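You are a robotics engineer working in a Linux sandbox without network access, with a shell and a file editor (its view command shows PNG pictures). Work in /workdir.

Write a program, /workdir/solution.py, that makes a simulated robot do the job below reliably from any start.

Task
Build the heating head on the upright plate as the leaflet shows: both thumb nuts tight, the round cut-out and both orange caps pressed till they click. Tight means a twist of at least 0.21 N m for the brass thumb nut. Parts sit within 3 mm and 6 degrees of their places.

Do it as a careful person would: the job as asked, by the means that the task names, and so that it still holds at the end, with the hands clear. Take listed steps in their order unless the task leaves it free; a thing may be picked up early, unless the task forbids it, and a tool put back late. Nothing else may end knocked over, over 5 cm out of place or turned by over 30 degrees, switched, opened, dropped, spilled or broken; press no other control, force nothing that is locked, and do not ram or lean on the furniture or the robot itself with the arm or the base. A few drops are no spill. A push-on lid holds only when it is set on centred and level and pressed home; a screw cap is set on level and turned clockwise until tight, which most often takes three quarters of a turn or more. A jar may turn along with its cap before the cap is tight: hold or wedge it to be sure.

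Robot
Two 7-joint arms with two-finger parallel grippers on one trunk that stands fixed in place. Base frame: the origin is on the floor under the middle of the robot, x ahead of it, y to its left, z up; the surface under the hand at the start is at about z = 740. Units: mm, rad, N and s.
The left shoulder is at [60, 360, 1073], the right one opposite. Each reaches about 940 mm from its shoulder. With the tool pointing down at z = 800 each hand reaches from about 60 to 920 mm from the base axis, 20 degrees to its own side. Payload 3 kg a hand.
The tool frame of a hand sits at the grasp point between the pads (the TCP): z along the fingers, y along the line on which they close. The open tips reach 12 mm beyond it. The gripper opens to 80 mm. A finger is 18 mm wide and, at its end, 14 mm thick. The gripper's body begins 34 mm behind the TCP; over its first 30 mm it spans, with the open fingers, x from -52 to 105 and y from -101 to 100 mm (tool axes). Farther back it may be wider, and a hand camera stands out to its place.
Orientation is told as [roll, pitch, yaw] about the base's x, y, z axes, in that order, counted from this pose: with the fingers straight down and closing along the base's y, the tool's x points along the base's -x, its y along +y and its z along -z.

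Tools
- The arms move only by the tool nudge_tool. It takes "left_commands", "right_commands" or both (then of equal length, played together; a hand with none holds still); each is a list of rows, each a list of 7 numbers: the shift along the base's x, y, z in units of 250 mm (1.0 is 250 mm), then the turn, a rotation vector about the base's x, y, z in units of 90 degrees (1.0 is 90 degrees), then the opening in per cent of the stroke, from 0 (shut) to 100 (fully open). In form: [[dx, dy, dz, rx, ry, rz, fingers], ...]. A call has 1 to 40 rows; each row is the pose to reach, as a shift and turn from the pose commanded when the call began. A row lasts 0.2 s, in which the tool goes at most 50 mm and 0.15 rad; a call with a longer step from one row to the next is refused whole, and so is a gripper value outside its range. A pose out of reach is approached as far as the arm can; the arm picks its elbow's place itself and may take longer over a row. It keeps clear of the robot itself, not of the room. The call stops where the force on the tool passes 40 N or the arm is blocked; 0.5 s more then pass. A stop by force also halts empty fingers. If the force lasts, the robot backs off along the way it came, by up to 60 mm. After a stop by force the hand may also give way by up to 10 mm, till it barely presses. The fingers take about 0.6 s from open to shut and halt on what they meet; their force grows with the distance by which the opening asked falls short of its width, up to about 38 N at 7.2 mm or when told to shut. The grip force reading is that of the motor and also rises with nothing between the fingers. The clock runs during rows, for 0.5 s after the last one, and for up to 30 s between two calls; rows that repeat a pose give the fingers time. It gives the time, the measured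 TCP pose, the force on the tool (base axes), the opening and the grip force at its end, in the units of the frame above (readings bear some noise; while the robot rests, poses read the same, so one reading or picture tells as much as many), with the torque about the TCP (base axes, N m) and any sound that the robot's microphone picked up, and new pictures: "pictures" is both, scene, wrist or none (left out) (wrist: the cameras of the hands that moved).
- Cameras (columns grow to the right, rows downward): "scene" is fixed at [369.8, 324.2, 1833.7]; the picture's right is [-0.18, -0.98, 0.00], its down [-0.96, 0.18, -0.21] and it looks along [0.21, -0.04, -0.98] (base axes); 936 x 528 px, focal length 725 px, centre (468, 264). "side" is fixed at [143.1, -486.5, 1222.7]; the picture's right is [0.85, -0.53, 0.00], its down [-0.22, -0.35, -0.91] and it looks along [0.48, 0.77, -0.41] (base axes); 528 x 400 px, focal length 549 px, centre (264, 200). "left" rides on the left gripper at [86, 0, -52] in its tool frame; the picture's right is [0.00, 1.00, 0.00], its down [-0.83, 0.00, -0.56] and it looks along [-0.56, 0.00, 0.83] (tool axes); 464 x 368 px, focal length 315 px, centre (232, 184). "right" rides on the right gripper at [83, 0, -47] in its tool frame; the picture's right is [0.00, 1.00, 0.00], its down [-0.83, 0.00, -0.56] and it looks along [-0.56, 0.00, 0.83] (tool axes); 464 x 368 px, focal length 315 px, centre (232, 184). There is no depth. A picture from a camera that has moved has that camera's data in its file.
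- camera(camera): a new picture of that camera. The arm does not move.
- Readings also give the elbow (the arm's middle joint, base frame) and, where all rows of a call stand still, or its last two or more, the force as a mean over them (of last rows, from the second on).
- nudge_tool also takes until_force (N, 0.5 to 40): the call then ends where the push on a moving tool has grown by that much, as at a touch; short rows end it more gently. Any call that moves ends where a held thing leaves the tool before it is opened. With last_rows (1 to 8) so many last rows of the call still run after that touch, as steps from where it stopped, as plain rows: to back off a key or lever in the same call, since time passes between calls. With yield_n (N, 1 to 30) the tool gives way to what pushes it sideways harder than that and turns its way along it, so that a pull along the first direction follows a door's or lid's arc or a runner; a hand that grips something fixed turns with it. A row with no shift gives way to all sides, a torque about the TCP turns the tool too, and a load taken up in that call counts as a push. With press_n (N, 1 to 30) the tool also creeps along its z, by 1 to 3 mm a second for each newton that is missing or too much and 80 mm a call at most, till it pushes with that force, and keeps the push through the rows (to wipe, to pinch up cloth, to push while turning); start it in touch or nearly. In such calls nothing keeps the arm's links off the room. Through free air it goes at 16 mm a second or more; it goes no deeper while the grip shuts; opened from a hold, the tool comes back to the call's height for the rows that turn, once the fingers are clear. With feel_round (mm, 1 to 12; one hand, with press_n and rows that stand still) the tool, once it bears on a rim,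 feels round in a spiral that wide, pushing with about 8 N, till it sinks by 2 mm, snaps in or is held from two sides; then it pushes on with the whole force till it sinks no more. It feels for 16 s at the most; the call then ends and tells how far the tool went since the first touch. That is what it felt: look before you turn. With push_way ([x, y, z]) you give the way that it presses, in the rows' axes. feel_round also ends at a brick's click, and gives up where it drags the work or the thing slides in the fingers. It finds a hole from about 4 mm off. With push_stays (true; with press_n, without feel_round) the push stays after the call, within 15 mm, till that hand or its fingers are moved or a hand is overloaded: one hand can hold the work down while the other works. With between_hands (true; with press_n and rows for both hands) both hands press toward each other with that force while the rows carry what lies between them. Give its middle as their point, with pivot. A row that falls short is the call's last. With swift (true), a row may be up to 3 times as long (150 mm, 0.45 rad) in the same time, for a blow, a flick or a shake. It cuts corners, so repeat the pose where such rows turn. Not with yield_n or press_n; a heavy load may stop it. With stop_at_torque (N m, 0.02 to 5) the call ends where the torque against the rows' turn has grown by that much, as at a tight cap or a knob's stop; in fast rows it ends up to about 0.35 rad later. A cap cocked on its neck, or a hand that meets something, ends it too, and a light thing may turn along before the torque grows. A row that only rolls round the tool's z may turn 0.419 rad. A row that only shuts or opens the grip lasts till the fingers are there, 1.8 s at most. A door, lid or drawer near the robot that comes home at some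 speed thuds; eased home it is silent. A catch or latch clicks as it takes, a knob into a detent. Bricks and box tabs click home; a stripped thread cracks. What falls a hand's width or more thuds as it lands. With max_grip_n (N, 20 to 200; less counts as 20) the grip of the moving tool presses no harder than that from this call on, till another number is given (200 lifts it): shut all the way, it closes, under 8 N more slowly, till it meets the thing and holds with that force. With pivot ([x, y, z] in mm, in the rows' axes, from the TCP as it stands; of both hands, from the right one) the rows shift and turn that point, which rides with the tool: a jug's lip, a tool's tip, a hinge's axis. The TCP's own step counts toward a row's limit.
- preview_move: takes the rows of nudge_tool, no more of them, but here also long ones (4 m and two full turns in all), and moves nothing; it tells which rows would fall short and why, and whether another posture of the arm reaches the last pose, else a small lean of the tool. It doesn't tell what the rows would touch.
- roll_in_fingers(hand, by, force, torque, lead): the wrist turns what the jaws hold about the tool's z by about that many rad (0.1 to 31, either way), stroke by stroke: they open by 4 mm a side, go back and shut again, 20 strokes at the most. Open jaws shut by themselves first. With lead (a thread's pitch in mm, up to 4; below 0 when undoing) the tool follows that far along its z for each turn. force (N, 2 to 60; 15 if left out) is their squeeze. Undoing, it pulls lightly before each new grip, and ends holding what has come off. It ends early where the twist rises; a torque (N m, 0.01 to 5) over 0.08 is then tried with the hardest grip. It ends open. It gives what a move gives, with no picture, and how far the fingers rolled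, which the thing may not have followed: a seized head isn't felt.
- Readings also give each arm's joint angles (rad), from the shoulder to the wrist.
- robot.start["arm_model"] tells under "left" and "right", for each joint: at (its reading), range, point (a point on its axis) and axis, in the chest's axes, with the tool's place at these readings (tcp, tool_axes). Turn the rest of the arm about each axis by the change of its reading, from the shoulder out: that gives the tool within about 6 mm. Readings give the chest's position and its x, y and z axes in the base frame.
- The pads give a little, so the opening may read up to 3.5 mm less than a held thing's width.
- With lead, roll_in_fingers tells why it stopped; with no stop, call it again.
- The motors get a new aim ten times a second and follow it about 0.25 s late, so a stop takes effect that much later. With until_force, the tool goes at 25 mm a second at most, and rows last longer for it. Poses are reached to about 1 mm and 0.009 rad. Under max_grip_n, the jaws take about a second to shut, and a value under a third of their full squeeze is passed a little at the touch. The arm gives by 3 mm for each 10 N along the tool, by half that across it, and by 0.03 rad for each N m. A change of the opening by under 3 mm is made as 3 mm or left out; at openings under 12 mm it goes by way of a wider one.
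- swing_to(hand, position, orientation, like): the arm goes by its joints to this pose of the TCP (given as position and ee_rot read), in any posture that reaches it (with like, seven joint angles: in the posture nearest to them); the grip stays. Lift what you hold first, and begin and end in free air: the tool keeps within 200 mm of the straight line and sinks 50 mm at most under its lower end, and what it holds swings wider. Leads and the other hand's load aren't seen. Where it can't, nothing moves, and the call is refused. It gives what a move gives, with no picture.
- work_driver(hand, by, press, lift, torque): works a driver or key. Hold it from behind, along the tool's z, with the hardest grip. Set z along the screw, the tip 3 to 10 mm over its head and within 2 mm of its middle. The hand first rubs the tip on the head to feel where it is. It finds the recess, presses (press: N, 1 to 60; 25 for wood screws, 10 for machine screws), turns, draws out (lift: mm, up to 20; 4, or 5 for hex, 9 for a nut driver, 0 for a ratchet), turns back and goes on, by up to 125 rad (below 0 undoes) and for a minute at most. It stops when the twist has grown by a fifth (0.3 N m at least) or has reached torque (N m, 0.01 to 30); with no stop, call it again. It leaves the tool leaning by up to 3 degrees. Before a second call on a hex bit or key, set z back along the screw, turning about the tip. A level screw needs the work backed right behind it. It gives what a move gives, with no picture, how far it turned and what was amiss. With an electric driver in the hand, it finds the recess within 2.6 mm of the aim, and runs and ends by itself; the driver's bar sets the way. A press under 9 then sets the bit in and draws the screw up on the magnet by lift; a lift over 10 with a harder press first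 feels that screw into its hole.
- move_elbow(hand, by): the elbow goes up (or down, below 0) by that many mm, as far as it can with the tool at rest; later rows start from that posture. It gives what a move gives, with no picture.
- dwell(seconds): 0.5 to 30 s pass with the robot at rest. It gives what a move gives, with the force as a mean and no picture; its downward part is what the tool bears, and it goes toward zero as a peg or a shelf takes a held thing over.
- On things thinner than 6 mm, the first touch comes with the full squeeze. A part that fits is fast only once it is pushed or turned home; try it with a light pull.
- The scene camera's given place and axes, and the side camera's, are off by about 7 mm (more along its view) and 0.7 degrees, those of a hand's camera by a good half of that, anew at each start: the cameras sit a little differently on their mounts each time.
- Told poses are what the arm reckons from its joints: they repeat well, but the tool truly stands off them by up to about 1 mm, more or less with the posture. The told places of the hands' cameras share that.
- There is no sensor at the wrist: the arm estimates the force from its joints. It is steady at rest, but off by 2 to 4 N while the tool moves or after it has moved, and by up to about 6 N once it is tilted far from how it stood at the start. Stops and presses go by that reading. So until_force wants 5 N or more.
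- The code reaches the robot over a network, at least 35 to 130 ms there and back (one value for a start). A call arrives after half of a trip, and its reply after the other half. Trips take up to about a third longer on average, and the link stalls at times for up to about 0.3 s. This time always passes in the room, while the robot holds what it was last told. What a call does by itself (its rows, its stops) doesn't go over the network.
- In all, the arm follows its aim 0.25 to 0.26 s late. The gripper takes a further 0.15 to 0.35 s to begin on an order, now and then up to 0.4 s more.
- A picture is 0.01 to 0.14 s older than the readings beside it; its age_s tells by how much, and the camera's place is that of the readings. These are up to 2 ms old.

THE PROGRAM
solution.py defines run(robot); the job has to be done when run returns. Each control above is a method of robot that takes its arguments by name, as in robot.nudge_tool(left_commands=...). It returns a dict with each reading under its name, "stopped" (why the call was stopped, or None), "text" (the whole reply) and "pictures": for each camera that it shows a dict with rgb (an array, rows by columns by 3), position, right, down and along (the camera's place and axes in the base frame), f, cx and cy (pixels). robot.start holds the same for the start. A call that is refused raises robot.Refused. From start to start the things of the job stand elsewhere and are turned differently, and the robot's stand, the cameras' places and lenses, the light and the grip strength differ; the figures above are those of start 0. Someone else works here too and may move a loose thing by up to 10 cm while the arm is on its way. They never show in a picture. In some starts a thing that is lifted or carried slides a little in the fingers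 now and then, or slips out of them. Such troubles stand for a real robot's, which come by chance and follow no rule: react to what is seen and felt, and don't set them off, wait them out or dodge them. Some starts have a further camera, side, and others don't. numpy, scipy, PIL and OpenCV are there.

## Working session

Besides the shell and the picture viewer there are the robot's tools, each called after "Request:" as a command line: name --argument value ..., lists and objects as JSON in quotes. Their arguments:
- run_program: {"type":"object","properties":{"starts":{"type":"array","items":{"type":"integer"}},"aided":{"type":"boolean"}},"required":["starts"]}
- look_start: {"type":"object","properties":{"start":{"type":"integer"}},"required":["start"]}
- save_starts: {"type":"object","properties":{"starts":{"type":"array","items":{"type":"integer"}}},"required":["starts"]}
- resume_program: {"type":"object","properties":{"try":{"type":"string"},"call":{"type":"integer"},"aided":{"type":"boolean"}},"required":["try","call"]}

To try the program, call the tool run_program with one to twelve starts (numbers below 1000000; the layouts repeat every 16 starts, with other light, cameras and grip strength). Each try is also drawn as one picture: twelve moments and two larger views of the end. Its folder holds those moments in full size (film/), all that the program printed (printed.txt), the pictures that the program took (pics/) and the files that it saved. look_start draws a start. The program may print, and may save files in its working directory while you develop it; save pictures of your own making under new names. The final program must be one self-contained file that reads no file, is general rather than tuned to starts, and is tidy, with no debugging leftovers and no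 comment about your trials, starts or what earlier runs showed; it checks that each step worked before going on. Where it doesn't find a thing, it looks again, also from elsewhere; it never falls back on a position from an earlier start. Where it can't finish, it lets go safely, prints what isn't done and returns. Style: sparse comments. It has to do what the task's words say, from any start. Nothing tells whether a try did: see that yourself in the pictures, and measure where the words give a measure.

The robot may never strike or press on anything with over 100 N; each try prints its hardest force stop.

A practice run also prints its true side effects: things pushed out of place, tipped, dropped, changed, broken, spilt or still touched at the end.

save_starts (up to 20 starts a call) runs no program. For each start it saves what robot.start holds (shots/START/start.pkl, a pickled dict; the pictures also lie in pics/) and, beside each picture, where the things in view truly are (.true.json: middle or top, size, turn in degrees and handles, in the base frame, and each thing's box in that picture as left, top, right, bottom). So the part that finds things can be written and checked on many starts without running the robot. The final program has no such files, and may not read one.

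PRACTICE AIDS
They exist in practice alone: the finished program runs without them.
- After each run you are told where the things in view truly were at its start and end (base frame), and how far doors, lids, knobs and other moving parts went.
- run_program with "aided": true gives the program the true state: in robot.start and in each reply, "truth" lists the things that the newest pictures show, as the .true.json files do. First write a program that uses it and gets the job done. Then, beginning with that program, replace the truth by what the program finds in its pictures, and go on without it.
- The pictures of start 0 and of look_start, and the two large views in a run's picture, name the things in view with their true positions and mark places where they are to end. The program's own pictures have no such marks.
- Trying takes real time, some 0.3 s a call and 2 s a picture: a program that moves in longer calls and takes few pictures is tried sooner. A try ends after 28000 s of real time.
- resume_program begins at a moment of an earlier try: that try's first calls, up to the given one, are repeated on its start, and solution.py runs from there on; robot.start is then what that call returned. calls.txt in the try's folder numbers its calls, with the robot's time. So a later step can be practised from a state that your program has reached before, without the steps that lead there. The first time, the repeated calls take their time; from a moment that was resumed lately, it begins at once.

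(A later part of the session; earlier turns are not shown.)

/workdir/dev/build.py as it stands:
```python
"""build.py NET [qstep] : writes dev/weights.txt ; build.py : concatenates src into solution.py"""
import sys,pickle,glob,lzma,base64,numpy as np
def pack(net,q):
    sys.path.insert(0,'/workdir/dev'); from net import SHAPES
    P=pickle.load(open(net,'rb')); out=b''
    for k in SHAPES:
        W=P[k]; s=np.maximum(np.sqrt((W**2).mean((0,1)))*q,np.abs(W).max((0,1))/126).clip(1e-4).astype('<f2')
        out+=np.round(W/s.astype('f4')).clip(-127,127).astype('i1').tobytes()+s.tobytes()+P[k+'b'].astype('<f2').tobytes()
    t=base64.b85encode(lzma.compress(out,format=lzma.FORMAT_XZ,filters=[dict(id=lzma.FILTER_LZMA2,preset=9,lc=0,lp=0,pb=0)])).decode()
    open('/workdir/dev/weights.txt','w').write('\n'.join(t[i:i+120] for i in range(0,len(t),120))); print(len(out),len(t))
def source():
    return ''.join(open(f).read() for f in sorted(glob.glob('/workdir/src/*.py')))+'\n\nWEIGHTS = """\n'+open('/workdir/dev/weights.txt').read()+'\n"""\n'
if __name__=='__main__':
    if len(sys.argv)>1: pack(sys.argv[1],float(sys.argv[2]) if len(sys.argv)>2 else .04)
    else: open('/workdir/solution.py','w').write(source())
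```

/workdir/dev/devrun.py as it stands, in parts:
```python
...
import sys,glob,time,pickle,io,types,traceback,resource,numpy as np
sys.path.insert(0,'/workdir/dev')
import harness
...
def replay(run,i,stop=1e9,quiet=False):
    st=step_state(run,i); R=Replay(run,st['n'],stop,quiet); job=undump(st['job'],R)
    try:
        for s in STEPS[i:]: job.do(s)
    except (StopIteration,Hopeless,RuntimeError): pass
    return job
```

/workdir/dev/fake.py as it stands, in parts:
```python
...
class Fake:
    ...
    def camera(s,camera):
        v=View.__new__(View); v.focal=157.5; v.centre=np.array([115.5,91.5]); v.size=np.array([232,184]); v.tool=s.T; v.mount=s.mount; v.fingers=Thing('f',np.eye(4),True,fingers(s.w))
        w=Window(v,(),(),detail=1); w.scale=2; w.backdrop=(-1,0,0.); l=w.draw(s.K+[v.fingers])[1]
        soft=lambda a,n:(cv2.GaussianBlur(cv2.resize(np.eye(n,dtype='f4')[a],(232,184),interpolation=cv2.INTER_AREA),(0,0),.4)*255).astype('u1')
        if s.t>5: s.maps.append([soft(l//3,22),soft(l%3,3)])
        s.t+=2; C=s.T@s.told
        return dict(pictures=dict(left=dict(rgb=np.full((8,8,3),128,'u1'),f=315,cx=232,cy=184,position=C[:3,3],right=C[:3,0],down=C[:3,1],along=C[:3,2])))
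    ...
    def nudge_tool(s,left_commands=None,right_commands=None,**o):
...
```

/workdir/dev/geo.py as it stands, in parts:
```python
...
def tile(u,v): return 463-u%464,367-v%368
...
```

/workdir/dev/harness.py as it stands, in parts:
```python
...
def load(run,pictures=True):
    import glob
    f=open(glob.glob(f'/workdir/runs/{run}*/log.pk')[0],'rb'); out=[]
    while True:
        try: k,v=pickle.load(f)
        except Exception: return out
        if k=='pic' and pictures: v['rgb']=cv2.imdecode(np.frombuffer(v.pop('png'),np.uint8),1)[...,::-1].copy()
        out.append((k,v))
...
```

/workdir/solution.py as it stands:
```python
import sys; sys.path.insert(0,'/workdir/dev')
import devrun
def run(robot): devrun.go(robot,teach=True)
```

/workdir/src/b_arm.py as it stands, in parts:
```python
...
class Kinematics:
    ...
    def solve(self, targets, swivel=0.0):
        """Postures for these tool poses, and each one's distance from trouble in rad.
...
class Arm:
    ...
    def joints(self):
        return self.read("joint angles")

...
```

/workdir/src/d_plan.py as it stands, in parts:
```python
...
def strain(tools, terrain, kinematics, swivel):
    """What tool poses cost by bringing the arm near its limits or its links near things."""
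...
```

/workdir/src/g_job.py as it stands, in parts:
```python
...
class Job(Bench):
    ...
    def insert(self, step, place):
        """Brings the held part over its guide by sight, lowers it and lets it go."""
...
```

```bash
cd /workdir/dev; cp weights.txt /tmp/w4.txt; python3 build.py n3.pkl >/dev/null; cat > /tmp/a.py <<'E'
import sys; sys.path.insert(0,'/workdir/dev')
from devrun import *
np.set_printoptions(precision=2)
f=Job.set_elbow
def g(self,tools,terrain):
    here, swivels = self.arm.aim, np.array([self.arm.joints[2], *SWIVELS])
    costs = strain(np.tile(tools, (len(swivels), 1, 1)), terrain, self.kinematics, swivels.repeat(len(tools)))
    print(self.robot.n,'joints',self.arm.joints,'costs',costs.reshape(len(swivels),-1).T.tolist())
    for sw in (swivels[0],-.3,.3,-.45,.45,-.9,.9): 
        print('   ',sw,self.kinematics.solve(here,sw),self.kinematics.solve(tools[-1],sw)[1])
    return f(self,tools,terrain)
Job.set_elbow=g
j=replay('031_start124',3,161)
print(j.kinematics.low,j.kinematics.high)
E
grep STEP ../runs/031_start124/calls.log; python3 /tmp/a.py 2>&1 | tail -32 | cut -c1-260
```

```text
# === STEP 0 element call 67 cpu 45 mem 271
# === STEP 1 link call 92 cpu 51 mem 271
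# === STEP 2 sensor call 119 cpu 58 mem 271
# === STEP 3 bead call 148 cpu 66 mem 271
    del STEPS[until:]; J.run(R)
    0.3 (array([[-0.08,  0.24,  0.3 ,  2.38, -1.39,  0.54, -1.  ]]), array([0.65])) [0.69]
    -0.45 (array([[ 0.65,  0.25, -0.45,  2.4 , -1.25,  0.39, -1.06]]), array([0.54])) [0.49]
    0.45 (array([[-0.23,  0.25,  0.45,  2.38, -1.42,  0.58, -0.99]]), array([0.66])) [0.69]
    -0.9 (array([[ 1.1 ,  0.35, -0.9 ,  2.43, -1.05,  0.26, -1.17]]), array([0.41])) [0.29]
    0.9 (array([[-0.66,  0.36,  0.9 ,  2.38, -1.52,  0.72, -0.97]]), array([0.66])) [0.69]
154 joints [-0.14  0.21  0.17  2.38  0.18  0.42 -0.84] costs [[0.338, 0.0, 0.9, 0.9, 1.8, 1.8]]
    0.169 (array([[-0.13,  0.21,  0.17,  2.38,  0.18,  0.42, -0.83]]), array([0.57])) [0.57]
    -0.3 (array([[ 0.35,  0.22, -0.3 ,  2.37,  0.4 ,  0.45, -0.99]]), array([0.6])) [0.6]
    0.3 (array([[-0.27,  0.22,  0.3 ,  2.38,  0.11,  0.41, -0.78]]), array([0.56])) [0.56]
    -0.45 (array([[ 0.51,  0.24, -0.45,  2.36,  0.47,  0.46, -1.04]]), array([0.61])) [0.61]
    0.45 (array([[-0.43,  0.23,  0.45,  2.38,  0.03,  0.41, -0.72]]), array([0.56])) [0.56]
    -0.9 (array([[ 0.97,  0.36, -0.9 ,  2.34,  0.76,  0.56, -1.23]]), array([0.7])) [0.7]
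    0.9 (array([[-0.92,  0.35,  0.9 ,  2.37, -0.36,  0.44, -0.44]]), array([0.59])) [0.59]
# 156 review [153, 156] - bead:0.98[620.12 307.85 756.39] + bead:0.69[618.87 308.54 756.53] err[-1.13  0.54  0.53]
157 joints [ 0.18  0.35 -0.02  2.5   0.28 -0.23 -0.15] costs [[inf, inf, inf, inf, 1.8, 1.8], [inf, inf, inf, inf, 1.8, 1.8]]
    -0.019 (array([[ 0.18,  0.35, -0.02,  2.5 ,  0.26, -0.23, -0.14]]), array([-0.08])) [-0.28]
    -0.3 (array([[ 0.33,  0.36, -0.3 ,  2.49, -0.35, -0.23,  0.41]]), array([-0.08])) [-0.28]
    0.3 (array([[-0.02,  0.38,  0.3 ,  2.39,  1.  , -0.25, -0.84]]), array([-0.1])) [-0.31]
    -0.45 (array([[ 0.41,  0.38, -0.45,  2.44, -0.73, -0.24,  0.77]]), array([-0.09])) [-0.3]
    0.45 (array([[-0.13,  0.42,  0.44,  2.32,  1.26, -0.29, -1.12]]), array([-0.14])) [-0.33]
    -0.9 (array([[ 1.12,  0.57, -0.86,  2.28,  1.77,  0.22, -1.29]]), array([0.37])) [0.59]
    0.9 (array([[-0.94,  0.56,  0.9 ,  2.29, -1.79,  0.3 ,  1.44]]), array([0.45])) [0.51]
160 joints [ 0.21  0.34 -0.09  2.5   0.09 -0.23  0.01] costs [[inf, inf, inf, inf, 1.8, 1.8], [inf, inf, inf, inf, 1.8, 1.8]]
    -0.093 (array([[ 0.22,  0.35, -0.09,  2.5 ,  0.1 , -0.23,  0.  ]]), array([-0.08])) [-0.27]
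    -0.3 (array([[ 0.33,  0.36, -0.3 ,  2.49, -0.36, -0.23,  0.42]]), array([-0.08])) [-0.28]
    0.3 (array([[-0.01,  0.38,  0.3 ,  2.39,  1.02, -0.25, -0.85]]), array([-0.1])) [-0.31]
    -0.45 (array([[ 0.41,  0.38, -0.45,  2.44, -0.75, -0.24,  0.78]]), array([-0.09])) [-0.3]
    0.45 (array([[-0.13,  0.42,  0.44,  2.32,  1.28, -0.29, -1.13]]), array([-0.14])) [-0.33]
    -0.9 (array([[ 1.13,  0.58, -0.88,  2.28,  1.76,  0.23, -1.28]]), array([0.38])) [0.59]
    0.9 (array([[-0.94,  0.56,  0.9 ,  2.29, -1.78,  0.3 ,  1.44]]), array([0.45])) [0.51]
# 161 SETBACK travel the arm was stopped on its way
[-2.86 -1.73 -2.86  0.1  -2.86 -0.58 -3.65] [2.86 1.73 2.86 3.04 2.86 3.12 2.08]
```

```bash
cd /workdir; grep -n "STEP" runs/031_start113/calls.log | tail -3; W=210 dev/lg 031_start113 405 440
```

```text
505:# === STEP 11 washer call 377 cpu 121 mem 271
541:# === STEP 12 nut call 402 cpu 127 mem 271
916:    del STEPS[until:]; J.run(R)
406 20r d=(5.9 38.8 60.2) g=24.4  -> (828.0 274.7 876.2) F(-1.0 -0.9 -1.2) w=24.4 tz=0.11 
407 swing_to position=[827.74, 275.09, 876.85] orientation=[0.0, -0.18, 0.35] -> (827.4 275.1 877.3) F(-1.3 -2.2 -2.8) w=24.4 tz=0.02 
408 swing_to position=[827.74, 275.09, 876.85] orientation=[0.0, -0.18, 0.35] -> (827.5 274.8 876.8) F(1.1 -2.3 -2.7) w=24.4 tz=0.10 
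409 3r d=(0.2 0.4 -49.6) g=24.4  -> (827.9 275.5 827.1) F(0.3 -1.8 -2.2) w=24.4 tz=0.15 
# review [405, 410] - nut:1.16[828.4 275.2 747.3] + nut:1.16[828.5 275.1 747.4] err[-0.5  1.1  0.4]
411 4r d=(0.8 -0.1 -19.4) g=38.0  -> (828.0 275.3 807.5) F(-2.1 -2.5 -2.5) w=38.4 tz=0.08 
412 2r d=(0.0 0.0 -18.9) g=38.0  -> (829.0 275.3 788.9) F(-0.8 -1.9 -2.9) w=38.4 tz=-0.01 
# seize nut:1.16[828.6 275.  746.9] [36, 0, 0] open 38 cost 1.2 firm True corr [0.1, -0.11, -0.46]
414 1r d=(0.1 -0.1 -8.5) g=38.0  -> (828.9 275.2 780.3) F(-1.5 -3.2 -1.1) w=38.4 tz=-0.09 
415 9r d=(0.0 0.0 -22.0) g=38.0 uf=6 -> (828.8 275.6 758.6) F(0.6 -2.6 -3.2) w=38.4 tz=0.12 
416 2r d=(0.0 0.0 0.0) g=0.0  -> (828.8 275.6 758.6) F(0.3 -2.6 -3.1) w=27.2 tz=0.12 
417 5r d=(0.0 0.0 30.0) g=0.0  -> (828.8 275.8 788.3) F(-0.7 -3.4 -3.1) w=27.2 tz=-0.02 
# held 418 nut:1.21[ 0.4  0.1 11.8] moved [-0.1  0.1  0.1]r[-0.1  1.4  0. ]  err[-0.6  0.6 -0.5]
# insert nut (0, 56.0, 42) [101, 0, 0]
419 13r d=(-168.8 122.3 156.8) g=0.0  -> (659.4 397.2 945.0) F(0.7 -1.6 -1.5) w=27.2 tz=0.00 
420 2r d=(0.1 0.0 0.0) g=0.0  -> (659.9 397.1 945.2) F(1.1 -1.1 -2.0) w=27.2 tz=-0.01 
# held 421 nut:1.15[ 0.4  0.1 11.8] moved [0. 0. 0.]r[-0. -0. -0.]  err[-0.1  0.7 -0.6]
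# head [421] plate [704.91, 350.03, 853.03] [0.18, 0.24, 0.1]
422 3r d=(45.3 8.8 -10.5) g=0.0  -> (705.4 405.9 935.5) F(-1.6 -2.9 -3.0) w=27.2 tz=0.06 
423 2r d=(0.0 0.0 -6.2) g=0.0  -> (705.3 406.2 928.4) F(-0.7 -1.6 -2.9) w=27.2 tz=0.08 
# held 424 nut:1.12[ 0.4  0.1 11.8] moved [0. 0. 0.]r[-0. -0. -0.]  err[-0.7  0.9 -0.4]
# head [421, 424] plate [704.85, 350.06, 853.14] [0.42, 0.05, 0.01]
425 1r d=(-0.2 -0.3 -1.6) g=0.0  -> (705.1 405.9 926.9) F(0.5 -2.1 -2.3) w=27.2 tz=0.08 
426 7r d=(-0.0 0.1 -10.0) g=0.0 uf=6 -> (705.2 406.4 919.3) F(-2.4 -3.2 1.6) w=27.2 tz=0.02 
# short 2.44
427 34r d=(-0.2 -0.3 -1.6) g=0.0  -> (705.3 406.3 918.3) F(-3.8 -1.0 2.7) w=27.2 tz=-0.05 
428 2r d=(0.0 0.0 0.0) g=41.2  -> (705.1 406.2 918.3) F(-1.8 -1.2 -2.8) w=41.2 tz=-0.04 
429 13r d=(-0.4 -0.6 -0.2) g=41.2  -> (694.2 423.7 918.3) F(-1.6 3.5 -1.9) w=40.8 tz=-0.22 stopped in row 13 (left hand): the force on the tool passed its limit at 40 N (the readings are from after the stop); t
430 2r d=(0.0 0.0 0.0) g=0.0  -> (693.6 423.5 917.8) F(-0.6 1.3 -2.5) w=0.0 tz=-0.02 
# SETBACK screw the nut slipped out of the fingers
431 5r d=(0.0 0.0 45.0) g=0.0  -> (694.0 422.6 962.8) F(0.5 -2.7 -1.2) w=0.0 tz=0.01 
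432 16r d=(-197.6 -335.3 -138.3) g=0.0  -> (496.8 87.5 824.6) F(-0.7 -2.8 -1.8) w=0.0 tz=-0.03 
433 2r d=(0.0 0.0 0.0) g=0.0  -> (496.1 87.5 825.0) F(-1.8 -2.3 -1.7) w=0.0 tz=-0.11 
435 17r d=(-14.8 13.0 2.5) g=0.0  -> (481.7 100.2 827.1) F(-0.5 -4.6 -2.1) w=0.0 tz=-0.21 
436 swing_to position=[481.62, 101.16, 827.39] orientation=[0.0, -0.17, -2.44] -> (481.5 101.2 827.9) F(-0.3 -2.6 -2.1) w=0.0 tz=-0.07 
437 swing_to position=[481.62, 101.16, 827.39] orientation=[0.0, -0.17, -2.44] -> (481.5 100.8 828.0) F(-0.7 -3.2 -3.3) w=0.0 tz=-0.04 
438 swing_to position=[481.62, 101.16, 827.39] orientation=[0.0, -0.17, -2.44] -> (481.6 101.3 827.7) F(-1.5 -3.1 -2.2) w=0.0 tz=-0.07 
439 2r d=(0.0 -0.1 -0.3) g=0.0  -> (481.6 101.3 827.7) F(-0.5 -3.5 -2.7) w=0.0 tz=-0.05 
# review [434, 440] - nut:0.81[481.  100.9 747.5] + nut:0.87[481.  101.3 747.3]
```

```bash
cd /workdir/dev; cat > /tmp/a.py <<'E'
import sys; sys.path.insert(0,'/workdir/dev')
import harness,numpy as np
L=harness.load(sys.argv[1],False); a,b=int(sys.argv[2]),int(sys.argv[3])
for k,v in L:
    if k=='call' and a<=v['n']<=b:
        o=v['o']; print(v['n'],o['t'],o['left_position'],o['left_ee_rot'],o['left_joint angles'],o['left_wrist_torque'],o['left_width'],o['stopped'])
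E
cp /tmp/a.py jt.py; python3 jt.py 031_start113 425 430; grep "^429 " ../runs/031_start113/calls.log | cut -c150-700; ls ../runs/031_start113 ../runs/031_start113/film; grep -n "^42[6-9]\|^430" ../runs/031_start113/calls.txt | cut -c1-200
```

```text
425 725.2 [705.1, 405.9, 926.9] [-0.004, -0.012, 1.756] [0.162, 0.468, -0.255, 1.822, 0.133, 0.867, 1.602] [0.22, 0.19, 0.08] 27.2 None
426 727.2 [705.2, 406.4, 919.3] [-0.004, -0.012, 1.756] [0.161, 0.482, -0.253, 1.824, 0.138, 0.853, 1.599] [0.49, 0.07, 0.02] 27.2 None
427 734.5 [705.3, 406.3, 918.3] [-0.006, -0.014, -2.365] [-0.459, 0.518, 0.431, 1.805, -0.262, 0.892, -2.274] [0.22, 0.1, -0.05] 27.2 None
428 736.3 [705.1, 406.2, 918.3] [-0.006, -0.014, -2.365] [-0.459, 0.517, 0.431, 1.806, -0.262, 0.89, -2.274] [0.23, 0.0, -0.04] 41.2 None
429 740.4 [694.2, 423.7, 918.3] [-0.009, 0.025, -0.794] [-0.234, 0.457, 0.15, 1.845, -0.105, 0.869, -0.824] [0.3, 0.16, -0.22] 40.8 stopped in row 13 (left hand): the force on the tool passed its limit at 40 N (the readings are from after the stop); the commanded pose is now the measured one
430 741.7 [693.6, 423.5, 917.8] [-0.009, 0.024, -0.789] [-0.234, 0.457, 0.15, 1.848, -0.105, 0.866, -0.82] [0.19, 0.26, -0.02] 0.0 None
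and): the force on the tool passed its limit at 40 N (the readings are from after the stop); the commanded pose is now the measured one
../runs/031_start113:
calls.log
calls.txt
film
film.png
log.pk
pics
printed.txt
solution.py

../runs/031_start113/film:
00_0s.png
01_41s.png
02_87s.png
03_143s.png
04_209s.png
05_291s.png
06_363s.png
07_502s.png
08_694s.png
09_868s.png
10_1018s.png
11_1142s.png
426:426 727.2 s nudge_tool
427:427 734.5 s nudge_tool
428:428 736.3 s nudge_tool
429:429 740.4 s nudge_tool
430:430 741.7 s nudge_tool
```

```bash
cd /workdir; grep "^# head\|SETB" runs/031_start113/calls.log | tail -22 | head -10; cd dev; cat > /tmp/a.py <<'E'
import sys; sys.path.insert(0,'/workdir/dev')
import harness,numpy as np
np.set_printoptions(precision=2,suppress=True)
L=harness.load('031_start113',False)
for k,v in L:
    if k=='call' and v['n'] in(429,):
        print(np.array(v['kw']['left_commands'])*[250,250,250,np.pi/2,np.pi/2,np.pi/2,.8]); print(v['o']['text'][:900])
E
python3 /tmp/a.py; W=210 ./lg 031_start123 | grep -B3 -A3 "40 N"
```

```text
# SETBACK screw the nut missed its stud
# head [512] plate [704.08, 351.0, 852.62] [0.08, 0.69, 0.05]
# head [512, 516] plate [704.1, 350.93, 852.7] [0.04, 0.43, -0.09]
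# SETBACK screw the nut missed its stud
# head [548] plate [704.27, 351.14, 852.64] [0.09, 0.7, -0.05]
# head [548, 552] plate [704.63, 351.17, 852.72] [0.11, 0.65, 0.12]
# SETBACK screw the nut missed its stud
# head [558] plate [704.29, 351.01, 852.67] [0.11, 0.7, 0.19]
# head [558, 562] plate [705.02, 351.13, 852.56] [0.14, 0.72, 0.4]
# SETBACK screw the nut missed its stud
[[-0.03 -0.05 -0.01  0.   -0.    0.12 41.2 ]
 [-0.06 -0.09 -0.02  0.   -0.    0.25 41.2 ]
 [-0.1  -0.14 -0.04  0.   -0.    0.37 41.2 ]
 [-0.13 -0.18 -0.05  0.   -0.    0.49 41.2 ]
 [-0.16 -0.23 -0.06  0.01 -0.    0.61 41.2 ]
 [-0.19 -0.27 -0.07  0.01 -0.    0.74 41.2 ]
 [-0.23 -0.32 -0.09  0.01 -0.    0.86 41.2 ]
 [-0.26 -0.36 -0.1   0.01 -0.    0.98 41.2 ]
 [-0.29 -0.41 -0.11  0.01 -0.    1.1  41.2 ]
 [-0.32 -0.45 -0.12  0.01 -0.01  1.23 41.2 ]
 [-0.35 -0.5  -0.13  0.01 -0.01  1.35 41.2 ]
 [-0.39 -0.54 -0.15  0.01 -0.01  1.47 41.2 ]
 [-0.42 -0.59 -0.16  0.02 -0.01  1.59 41.2 ]]
t: 740.4
left_position: [694.2, 423.7, 918.3]
left_ee_rot: [-0.009, 0.025, -0.794]
left_wrist_force: [-1.6, 3.5, -1.9]
left_wrist_torque: [0.3, 0.16, -0.22]
left_width: 40.8
left_grasp_force: 0.0
left_joint angles: [-0.234, 0.457, 0.15, 1.845, -0.105, 0.869, -0.824]
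left_elbow: [270.0, 397.0, 1320.1]
right_position: [299.8, -499.8, 1120.2]
right_ee_rot: [0.0, 0.0, 0.0]
right_wrist_force: [-0.3, 0.5, -0.5]
right_wrist_torque: [-0.11, -0.08, 0.01]
right_width: 80.0
right_grasp_force: 0.0
right_joint angles: [0.244, -1.119, -0.557, 2.679, -0.496, 1.52, 0.007]
right_elbow: [-174.9, -464.1, 1273.8]
left joints allow a turn about the tool's z of: [3.316, -3.491]
chest position: [-0.0, 0.2, 1073.0]
chest axes: [[1.0, 0.0, 0.0], [0.0, 1.0, -0.0001], [0.0, 0.0001, 1.0]]
stops so far: 1, the hardest at 40 N
stopped in row 13 (left hand): the force on the tool passed its limit at 40 N (the readings
# seize washer:1.13[561.5 119.9 748.7] [174, 0, 0] open 26 cost 0.0 firm True corr [-0.19, -0.01, -0.1]
481 1r d=(-0.3 0.1 -8.1) g=26.0  -> (561.0 119.7 781.0) F(-0.2 -0.3 -1.5) w=24.1 tz=0.08 
482 9r d=(0.1 0.0 -21.9) g=26.0 uf=6 -> (561.4 120.0 760.5) F(-1.6 -1.6 3.3) w=24.1 tz=0.15 
483 2r d=(0.0 0.0 0.0) g=0.0  -> (561.1 120.1 760.6) F(-0.1 -0.8 -1.9) w=13.6 tz=0.15 stopped in row 1 (left hand): the force on the tool passed its limit at 40 N (the readings are from after the stop); the com
484 5r d=(0.0 0.0 30.0) g=0.0  -> (561.6 120.2 790.5) F(-0.1 -2.7 -2.6) w=0.0 tz=0.10 
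# SETBACK move the washer slipped out of the fingers
485 5r d=(0.0 0.0 45.0) g=0.0  -> (561.5 120.2 835.6) F(-0.7 -1.8 -1.3) w=0.0 tz=0.03 
```

View /workdir/runs/031_start113/film/08_694s.png

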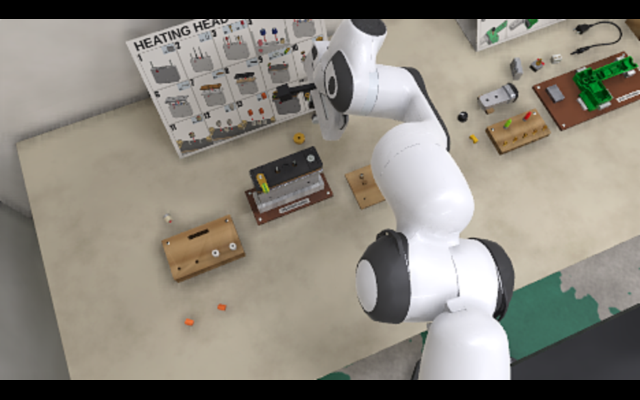

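```bash
cd /workdir/dev; grep -n "verified tag\|held.*tag\|insert tag\|seize tag" ../runs/031_start113/calls.log; grep " camera" ../runs/031_start113/calls.log | awk '$1>440 && $1<520{printf $1" "}'; cat rv.py | head -30; cat > /tmp/a.py <<'E'
import sys; sys.path.insert(0,'/workdir/dev')
import harness,numpy as np,cv2
run=sys.argv[1]; ns=[int(x) for x in sys.argv[2].split(',')]
P={v['n']:v for k,v in harness.load(run) if k=='pic'}
ims=[cv2.resize(P[n]['rgb'],None,fx=1.5,fy=1.5,interpolation=cv2.INTER_CUBIC) for n in ns]
while len(ims)%2: ims.append(0*ims[0])
cv2.imwrite('/workdir/v/a.png',np.vstack([np.hstack(ims[i:i+2]) for i in range(0,len(ims),2)])[...,::-1])
for n in ns: print(n,[(t['name'],t['centre']) for t in P[n].get('truth') or [] if t['centre'][2]>885])
E
cp /tmp/a.py pv.py; python3 pv.py 031_start113 421,424,512,516
```

```text
455:# seize tag:1.12[667.5 159.8 752.3] [-178, 0, 0] open 26 cost 3.0 firm True corr [-0.05, -0.05, -0.62]
461:# held 345 tag:1.06[25.2 -0.   9.2] moved [-0.1 -0.1  0.8]r[-0.1  1.4 -0.2]  err[-0.2  0.6 -1.6]
478:# seize tag:1.12[545.1 159.9 743.9] [-89, 0, 0] open 26 cost 0.1 firm True corr [-0.0, 0.01, -0.85]
484:# held 364 tag:1.13[13.   0.2  8.9] moved [-0.2  0.2  0.4]r[-0.1  0.5  0.4]  err[ 0.   0.3 -2.1]
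485:# insert tag (0, 56.0, 40) [-180, 0, 0]
491:# held 369 tag:1.03[13.   0.2  8.9] moved [0. 0. 0.]r[ 0. -0. -0.]  err[-0.9  0.3 -2.1]
496:# held 372 tag:1.02[13.   0.2  8.9] moved [0. 0. 0.]r[ 0. -0. -0.]  err[-0.3  0.5 -2.4]
504:# verified tag:1.12[690.  406.  897.3] [-0.4 -0.1 -0.8]r[ 0.3 -2.6  0.5]
443 448 455 459 465 469 480 487 490 495 502 506 512 516 """rv.py RUN n1,n2,.. [name] : overlay of the logged state on views (rgb over seg); name -> crops round that thing"""
from devrun import *
import pv
from lib import sheet
def state_for(L,n):
    S=[v for k,v in L if k=='state']; c=[s for s in S if n in s['views']]
    return c[-1] if c else ([s for s in S if s['n']>=n] or S[-1:])[0]
def view_of(L,n,st=None):
    p=[v for k,v in L if k=='pic' and v['n']==n][0]; st=st or state_for(L,n)
    if 'rgb' not in p: p['rgb']=cv2.imdecode(np.frombuffer(p['png'],np.uint8),1)[...,::-1].copy()
    T=pv.toolof(p['last']); m=Camera(p,T); m.pose=st['mount']; m.gains=st['gains']; v=View(p,T,p['last']['left_width'],m); v.rgb=p['rgb']; v.n=n; v.truth=p.get('truth')
    K=[]
    for nm,P,h,sc,_ in st['things']: t=Thing(nm,P,h); t.score=sc; K.append(t)
    return v,K
if __name__=='__main__':
    L=harness.load(sys.argv[1],False); cols=[]
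    for n in eval(sys.argv[2]+','):
        v,K=view_of(L,n)
        if len(sys.argv)>3:
            c=[t for t in K if t.name==sys.argv[3]]; t=max(c,key=lambda t:(t.held,-norm(v.project(t.centre,t.held)[0]-v.centre))); print(n,d(t),np.round(agreement(t,windows_on([t],[v],K)),2).tolist())
            s=int(sys.argv[4]) if len(sys.argv)>4 else 2; cols.append(np.vstack([pv.crop(v,K,t,300,s,seg=g) for g in(0,1)]))
        else: cols.append(np.vstack([pv.overlay(v,K,1,seg=g) for g in(0,1)]))
    cv2.imwrite('/workdir/v/a.png',np.hstack(cols)[...,::-1])
421 [('black flange', [705.0, 349.0, 890.0]), ('yellow earth tag', [691.0, 406.0, 899.0]), ('steel washer', [705.0, 294.0, 895.0]), ('brass thumb nut', [660.0, 396.0, 934.0])]
424 [('black flange', [705.0, 349.0, 890.0]), ('yellow earth tag', [691.0, 406.0, 899.0]), ('steel washer', [705.0, 294.0, 895.0]), ('brass thumb nut', [706.0, 405.0, 917.0])]
512 [('black flange', [704.0, 351.0, 890.0]), ('yellow earth tag', [690.0, 406.0, 899.0]), ('steel washer', [704.0, 294.0, 895.0]), ('brass thumb nut', [705.0, 406.0, 907.0])]
516 [('black flange', [705.0, 351.0, 890.0]), ('yellow earth tag', [690.0, 406.0, 899.0]), ('steel washer', [705.0, 294.0, 895.0]), ('brass thumb nut', [706.0, 406.0, 907.0])]
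```

View /workdir/v/a.png

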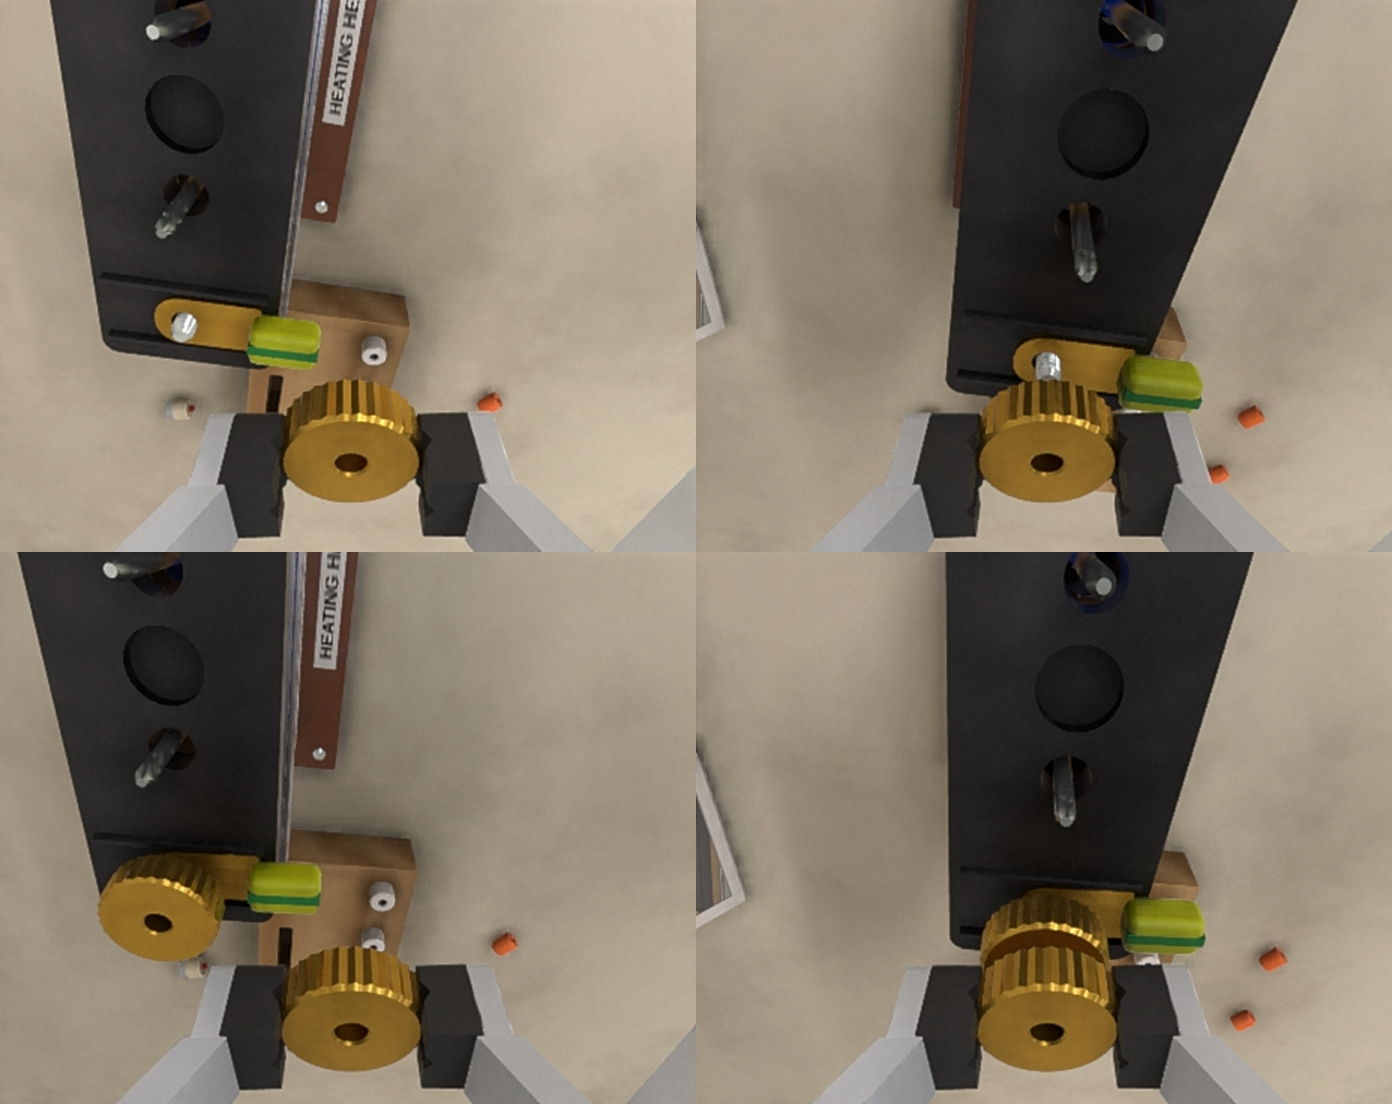

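```bash
cd /workdir/dev; grep "STEP 1[234]" ../runs/031_start115/calls.log; a=$(grep "STEP 12" ../runs/031_start115/calls.log | awk '{print $7}'); W=150 ./lg 031_start115 $((a+18)) $((a+40));  python3 jt.py 031_start115 $((a+22)) $((a+34)) | cut -c1-140; cat ../shots/17/*/000_scene.true.json 2>/dev/null | python3 -c "
import json,sys
d=json.load(sys.stdin)
print([t for t in (d if isinstance(d,list) else d.get('things')) if 'tag' in t['name']])"; grep -n '"tag"' ../src/a_shapes.py
```

```text
# === STEP 12 nut call 450 cpu 143 mem 270
# === STEP 13 nut call 534 cpu 149 mem 270
# === STEP 14 cutout call 624 cpu 156 mem 270
468 swing_to position=[559.85, 307.77, 944.8] orientation=[-0.01, 0.0, 1.55] -> (560.0 308.1 944.8) F(-0.2 1.1 0.3) w=26.7 tz=0.00 
469 swing_to position=[559.85, 307.77, 944.8] orientation=[-0.01, 0.0, 1.55] -> (560.0 308.0 944.7) F(-0.1 -0.8 1.5) w=26.7 tz=0.20 
470 2r d=(-0.1 -0.4 0.2) g=0.0  -> (559.6 306.7 945.3) F(0.1 0.5 0.7) w=26.7 tz=0.11 
# held 471 nut:1.12[-0.2 -0.1 10.9] moved [0. 0. 0.]r[ 0. -0.  0.]  err[-0.2  0.9 -0.6]
# head [471] plate [605.21, 250.23, 853.51] [0.24, -0.12, 0.05]
472 3r d=(45.1 -1.7 -10.8) g=0.0  -> (605.4 305.7 933.6) F(-0.7 1.0 2.5) w=26.7 tz=0.01 
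473 2r d=(-0.1 0.0 -5.9) g=0.0  -> (604.9 305.8 928.2) F(-0.2 1.5 1.1) w=26.7 tz=0.07 
# held 474 nut:1.13[-0.2 -0.1 10.9] moved [0. 0. 0.]r[ 0. -0.  0.]  err[ 0.   1.1 -0.7]
# head [471, 474] plate [605.06, 250.23, 853.51] [0.42, -0.26, -0.01]
475 1r d=(-0.3 -0.2 -1.8) g=0.0  -> (604.8 305.1 926.5) F(1.8 1.1 1.9) w=26.7 tz=0.22 
476 7r d=(0.0 0.1 -10.0) g=0.0 uf=6 -> (605.1 305.8 918.7) F(-0.4 1.5 3.4) w=26.4 tz=0.11 TOUCH
# short 2.39
477 32r d=(0.4 0.5 -1.5) g=0.0  -> (605.3 307.2 917.9) F(1.0 4.6 3.4) w=26.4 tz=0.12 
478 2r d=(0.0 0.0 0.0) g=40.7  -> (604.9 306.0 916.8) F(0.4 0.2 1.5) w=40.5 tz=0.06 
479 12r d=(-0.2 -0.1 1.4) g=40.7  -> (604.6 306.1 917.9) F(1.1 -0.4 1.7) w=40.5 tz=0.00 
480 2r d=(0.0 0.0 0.0) g=0.0  -> (604.8 306.5 917.8) F(3.2 1.6 2.1) w=26.4 tz=0.05 
481 roll_in_fingers by=1.6 lead=1.0 torque=0.3 force=40 -> (604.9 306.3 917.7) F(0.0 0.4 1.2) w=41.4 tz=0.09 fingers rolled: 1.606 | strokes: 2
482 13r d=(0.3 -0.2 0.8) g=41.4  -> (605.2 306.1 919.3) F(1.4 1.6 0.0) w=41.4 tz=-0.03 
483 2r d=(0.0 0.0 0.0) g=0.0  -> (605.2 306.1 919.3) F(1.5 2.1 -0.3) w=26.4 tz=-0.07 
484 roll_in_fingers by=1.6 lead=1.0 torque=0.3 force=40 -> (604.1 306.3 918.7) F(1.0 -0.8 1.6) w=41.4 tz=0.23 fingers rolled: 1.606 | strokes: 2
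485 13r d=(1.1 -0.2 -0.2) g=41.4  -> (605.5 306.5 918.6) F(0.4 1.2 1.0) w=41.4 tz=0.07 
486 2r d=(0.0 0.0 0.0) g=0.0  -> (605.5 306.2 918.7) F(-1.4 0.8 1.7) w=26.4 tz=0.06 
487 roll_in_fingers by=1.6 lead=1.0 torque=0.3 force=40 -> (604.2 306.0 918.3) F(-0.2 0.7 1.4) w=41.4 tz=0.07 fingers rolled: 1.606 | strokes: 2
488 13r d=(1.0 0.1 0.2) g=41.4  -> (605.6 306.4 918.9) F(-0.5 0.6 0.7) w=41.4 tz=0.04 
489 2r d=(0.0 0.0 0.0) g=0.0  -> (605.5 306.4 919.0) F(0.1 0.4 1.0) w=26.7 tz=0.01 
490 roll_in_fingers by=1.6 lead=1.0 torque=0.3 force=40 -> (605.2 306.3 918.6) F(0.0 2.0 1.5) w=41.4 tz=0.08 fingers rolled: 1.606 | strokes: 2
472 845.3 [605.4, 305.7, 933.6] [-0.003, -0.01, 1.56] [0.099, 0.185, 0.002, 2.217, -0.016, 0.737, 1.674] [-0.15, -0.26, 0.01] 26.7 None
473 846.5 [604.9, 305.8, 928.2] [-0.005, -0.01, 1.56] [0.099, 0.195, 0.002, 2.22, -0.016, 0.723, 1.674] [0.03, -0.09, 0.07] 26.7 None
475 847.7 [604.8, 305.1, 926.5] [-0.005, -0.01, 1.551] [0.099, 0.197, 0.003, 2.222, -0.016, 0.717, 1.667] [-0.02, 0.03, 0.22] 26.7 None
476 850.2 [605.1, 305.8, 918.7] [-0.003, -0.009, 1.553] [0.099, 0.213, 0.002, 2.224, -0.016, 0.703, 1.665] [-0.2, -0.21, 0.11] 26.4 stopped 
477 857.2 [605.3, 307.2, 917.9] [-0.003, -0.005, -2.318] [-0.316, 0.239, 0.414, 2.213, -0.141, 0.719, -2.122] [-0.25, -0.09, 0.12] 26.4 None
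478 858.6 [604.9, 306.0, 916.8] [-0.003, -0.005, -2.318] [-0.314, 0.239, 0.414, 2.217, -0.141, 0.717, -2.121] [-0.02, -0.19, 0.06] 40.5 None
479 861.6 [604.6, 306.1, 917.9] [-0.002, -0.002, -0.763] [-0.127, 0.22, 0.227, 2.224, -0.073, 0.705, -0.614] [0.18, -0.04, 0.0] 40.5 None
480 863.0 [604.8, 306.5, 917.8] [0.0, -0.002, -0.764] [-0.127, 0.22, 0.227, 2.224, -0.073, 0.705, -0.614] [0.04, 0.03, 0.05] 26.4 None
481 870.2 [604.9, 306.3, 917.7] [-0.004, -0.001, -2.372] [-0.304, 0.236, 0.403, 2.218, -0.143, 0.716, -2.175] [-0.18, -0.34, 0.09] 41.4 None
482 873.4 [605.2, 306.1, 919.3] [0.002, -0.002, -0.766] [-0.115, 0.218, 0.213, 2.222, -0.072, 0.705, -0.618] [-0.01, 0.0, -0.03] 41.4 None
483 874.8 [605.2, 306.1, 919.3] [0.002, -0.002, -0.766] [-0.115, 0.218, 0.213, 2.222, -0.072, 0.705, -0.618] [-0.03, -0.03, -0.07] 26.4 None
484 882.1 [604.1, 306.3, 918.7] [-0.002, 0.002, -2.368] [-0.29, 0.229, 0.389, 2.222, -0.136, 0.71, -2.175] [0.08, -0.16, 0.23] 41.4 None
208:    return (prism(blade, 0, 1.8, "tag") + openings("tag", [(0, 3.4)], 0, 1.8)
209:            + prism(rectangle(5, 6, 2.5), -38, -19, "tag", SIDE).at(shift(z=5) @ turn(Y, 90 * DEG)))
242:    "element": element_mesh(), "tag": tag_mesh(),Traceback (most recent call last):
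  File "<string>", line 3, in <module>
    d=json.load(sys.stdin)
    return loads(fp.read(),
        cls=cls, object_hook=object_hook,
        parse_float=parse_float, parse_int=parse_int,
        parse_constant=parse_constant, object_pairs_hook=object_pairs_hook, **kw)
    return _default_decoder.decode(s)
           ~~~~~~~~~~~~~~~~~~~~~~~^^^
    obj, end = self.raw_decode(s, idx=_w(s, 0).end())
               ~~~~~~~~~~~~~~~^^^^^^^^^^^^^^^^^^^^^^^
    raise JSONDecodeError("Expecting value", s, err.value) from None
json.decoder.JSONDecodeError: Expecting value: line 1 column 1 (char 0)
```

```bash
cd /workdir; cat > solution.py <<'E'
import numpy as np, pickle, sys
sys.path.insert(0,'/workdir/dev')
def run(robot):
    import harness
    L=harness.load('031_start113',False)
    rows=[v for k,v in L if k=='call' and v['n']==429][0]['kw']['left_commands']
    o=robot.nudge_tool(left_commands=rows,pictures='both')
    print(o['t'],o['left_position'],o['left_ee_rot'],o['left_wrist_force'],o['stopped'])
    for c in ('side','left','scene'):
        try: robot.camera(camera=c)
        except Exception as e: print(e)
E
grep -n "STEP 14" runs/031_start112/calls.log; a=$(grep "STEP 14" runs/031_start112/calls.log | awk '{print $7}'); W=170 dev/lg 031_start112 $a 900 | grep "^#" | cut -c1-170
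```

```text
901:# === STEP 14 cutout call 716 cpu 180 mem 269
# === STEP 14 cutout call 716 cpu 180 mem 269
# review [719, 722] - cutout:0.66[568.2 675.7 748.1]t95 + cutout:0.74[567.3 674.4 748.7]t95
# seize cutout:0.74[567.3 674.4 748.8]t95 [-169, -30, 0] open 26 cost 9.8 firm True corr [-0.08, -0.01, 0.06]
# held 731 cutout:0.64[ 0.2 -0.1 12.6]t62 moved [-1.5 -0.1  2.9]r[-0.   3.7 -0. ] 
# SET DOWN cutout:0.64[ 0.2 -0.1 12.6]t62 True
# review [740, 744] - cutout:1.00[489.9 685.2 750.8]t16 + cutout:0.57[481.7 682.1 748.2]
# seize cutout:0.57[481.6 682.1 748. ] [52, 0, 0] open 26 cost 0.0 firm True corr [-0.09, 0.02, -0.16]
# held 752 cutout:0.22[ 0.2 -0.   6.4] moved [ 0.  -0.  -0.7]r[ 0.  -0.3 -0. ] 
# SET DOWN cutout:0.22[ 0.2 -0.   6.4] True
# review [760, 763] - cutout:1.00[479.9 679.7 749.1] + cutout:0.62[479.5 679.8 749.8]
# seize cutout:0.62[479.5 679.7 749.1] [-29, 0, 0] open 26 cost 0.0 firm True corr [-0.01, -0.18, -0.71]
# held 771 cutout:0.52[0.1 0.  6.5] moved [-0.1  0.   0. ]r[0.  1.8 0. ] 
# insert cutout (0, 0, 36) [-63, -2, 0]
# held 776 cutout:0.49[0.1 0.  6.5] moved [0. 0. 0.]r[0. 0. 0.] 
# head [776] plate [655.67, 300.64, 852.83] [0.11, 0.86, -0.43] flange [ 0.2  0.3 -0.1]r[-0.1  0.1  0.2]
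# held 779 cutout:0.24[0.1 0.  6.5] moved [0. 0. 0.]r[0. 0. 0.] 
# head [776, 779] plate [655.71, 300.8, 852.61] [0.14, 1.0, -0.24] flange [ 0.2  0.2 -0.1]r[-0.2  0.  -0.1]
# SETBACK insert the cutout has shifted in the fingers
# SET DOWN cutout:0.24[0.1 0.  6.5] False
# review [788, 792] - cutout:1.00[475.  190.  749.3] + cutout:0.62[474.8 189.9 749.8]
# seize cutout:0.62[474.8 190.  749.1] [-73, 0, 0] open 26 cost 0.1 firm True corr [0.01, 0.12, -0.68]
# held 800 cutout:0.59[-0.3 -0.   7.4] moved [-0.3 -0.   0.5]r[-0.1 -1.4  0. ] 
# insert cutout (0, 0, 36) [-60, 0, -1]
# held 803 cutout:0.52[-0.3 -0.   7.4] moved [0. 0. 0.]r[ 0. -0.  0.] 
# head [803] plate [655.68, 300.75, 852.67] [0.15, 0.97, -0.57] flange [ 0.1  0.3 -0.1]r[ 0.1  0.1 -0. ]
# held 806 cutout:0.37[-0.3 -0.   7.4] moved [0. 0. 0.]r[ 0. -0.  0.] 
# head [803, 806] plate [655.71, 300.89, 852.55] [0.13, 0.92, -0.21] flange [ 0.2  0.3 -0. ]r[-0.   0.1 -0.2]
# short 1.61
# SETBACK click the cutout did not click
# insert cutout (0, 0, 36) [-60, 0, -1]
# held 830 cutout:0.48[-0.3 -0.   7.4] moved [0. 0. 0.]r[ 0. -0.  0.] 
# head [830] plate [655.8, 300.52, 852.52] [0.17, 0.91, -0.36] flange [ 0.1  0.3 -0.1]r[-0.  -0.1 -0. ]
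# held 833 cutout:0.30[-0.3 -0.   7.4] moved [0. 0. 0.]r[ 0. -0.  0.] 
# head [830, 833] plate [655.82, 300.63, 852.44] [0.21, 0.87, 0.04] flange [ 0.2  0.2 -0.1]r[-0.1 -0.  -0.1]
# short 1.24
# SETBACK click the cutout did not click
# SET DOWN cutout:0.30[-0.3 -0.   7.4] True
# review [860, 863] - cutout:1.00[475.4 189.9 749.7] + cutout:0.61[474.6 191.7 749.8]
# seize cutout:0.61[474.8 191.7 748.8] [-6, 0, 0] open 26 cost 0.1 firm True corr [0.21, 0.05, -0.96]
# held 871 cutout:0.34[-0.5  0.1  6.6] moved [-0.2  0.1 -0.4]r[-0.1  0.5  0. ] 
# insert cutout (0, 0, 36) [54, 0, 1]
# held 874 cutout:0.37[-0.5  0.1  6.6] moved [0. 0. 0.]r[ 0. -0.  0.] 
# head [874] plate [655.51, 300.36, 852.69] [0.1, 0.89, -0.22] flange [ 0.3  0.2 -0. ]r[-0.1 -0.7  0.1]
# held 877 cutout:0.12[-0.5  0.1  6.6] moved [0. 0. 0.]r[ 0. -0.  0.] 
# head [874, 877] plate [655.45, 300.42, 852.61] [0.19, 0.97, -0.38] flange [0.3 0.2 0. ]r[-0.2 -0.6  0.1]
# SETBACK insert the cutout has shifted in the fingers
# SET DOWN cutout:0.12[-0.5  0.1  6.6] False
# Traceback (most recent call last):
```

Request:
resume_program --try "031_start113" --call 428 --aided true

```text
start 113: the program ran to its end; ended at 740 s after 4 calls; force stops 0; side effects: hh flange is still touched; hh earth is still touched; picture: runs/032_start113/film.png
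truly, at the start (base frame, mm): hairpin heating element middle [682.0, 575.0, 804.0], turned -90.0 degrees; brass heat sensor middle [817.0, 524.0, 763.0], turned -62.0 degrees; red thermal link middle [671.0, 338.0, 768.0], turned -91.0 degrees; blue ceramic bead middle [661.0, 128.0, 754.0], turned 41.0 degrees; steel spacer middle [625.0, -43.0, 749.0], turned 22.0 degrees; white ceramic bush middle [624.0, 553.0, 775.0], turned -90.0 degrees; blue ceramic bead middle [530.0, 327.0, 746.0], turned 107.0 degrees; steel spacer middle [604.0, 265.0, 749.0], turned 174.0 degrees; white ceramic bush middle [624.0, 513.0, 775.0], turned -90.0 degrees; steel heat shield middle [702.0, 817.0, 746.0], turned 163.0 degrees; brown insulating pad middle [789.0, 195.0, 745.0], turned 176.0 degrees; black flange middle [829.0, 54.0, 746.0], turned -6.0 degrees; yellow earth tag middle [668.0, 160.0, 753.0], turned -88.0 degrees; steel washer middle [689.0, 85.0, 749.0], turned -79.0 degrees; brass thumb nut middle [829.0, 274.0, 747.0], turned -84.0 degrees; orange terminal cap middle [516.0, 582.0, 746.0], turned 54.0 degrees
truly, at the end (base frame, mm): hairpin heating element middle [709.0, 341.0, 857.0], turned -90.0 degrees; white ceramic bush middle [624.0, 553.0, 775.0], turned -90.0 degrees; steel spacer middle [710.0, 396.0, 873.0], turned -167.0 degrees; white ceramic bush middle [624.0, 513.0, 775.0], turned -90.0 degrees; steel heat shield middle [709.0, 340.0, 873.0], turned 90.0 degrees; brown insulating pad middle [709.0, 339.0, 884.0], turned -90.0 degrees; black flange middle [710.0, 337.0, 895.0], turned 90.0 degrees; yellow earth tag middle [696.0, 391.0, 911.0], turned -80.0 degrees; brass thumb nut middle [711.0, 392.0, 918.0], turned 105.0 degrees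; orange terminal cap middle [516.0, 582.0, 746.0], turned 54.0 degrees; brass thumb nut middle [481.0, 100.0, 747.0], turned 138.0 degrees; orange terminal cap middle [512.0, 656.0, 746.0], turned -129.0 degrees; round safety cut-out middle [753.0, 630.0, 748.0], turned 17.0 degrees; large heating plate middle [707.0, 344.0, 831.0], turned -90.0 degrees; leaflet middle [987.0, 350.0, 873.0], turned -90.0 degrees
739.5 [697.9, 419.8, 917.6] [0.0, 0.018, -0.784] [-25.4, 23.9, 7.5] None
```

```bash
cd /workdir; ls runs/032_start113/pics; cat > solution.py <<'E'
import numpy as np, pickle, sys
sys.path.insert(0,'/workdir/dev')
def run(robot):
    import harness
    L=harness.load('031_start113',False)
    r=np.array([v for k,v in L if k=='call' and v['n']==429][0]['kw']['left_commands'][0])
    for i in range(7):
        t=robot.camera(camera='left')['truth']
        print([(x['name'][:12],x['centre'],x['size']) for x in t if 'tag' in x['name'] or 'nut' in x['name']and x['centre'][2]>890])
        o=robot.nudge_tool(left_commands=[r.tolist()])
        print(o['left_position'],o['left_ee_rot'],o['left_wrist_force'],o['stopped'])
    for c in ('side','left'):
        try: robot.camera(camera=c)
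        except Exception as e: print(e)
E
```

```text
477_left.json
477_left.png
477_scene.json
477_scene.png
478_side.json
478_side.png
479_left.json
479_left.png
480_scene.json
480_scene.png
```

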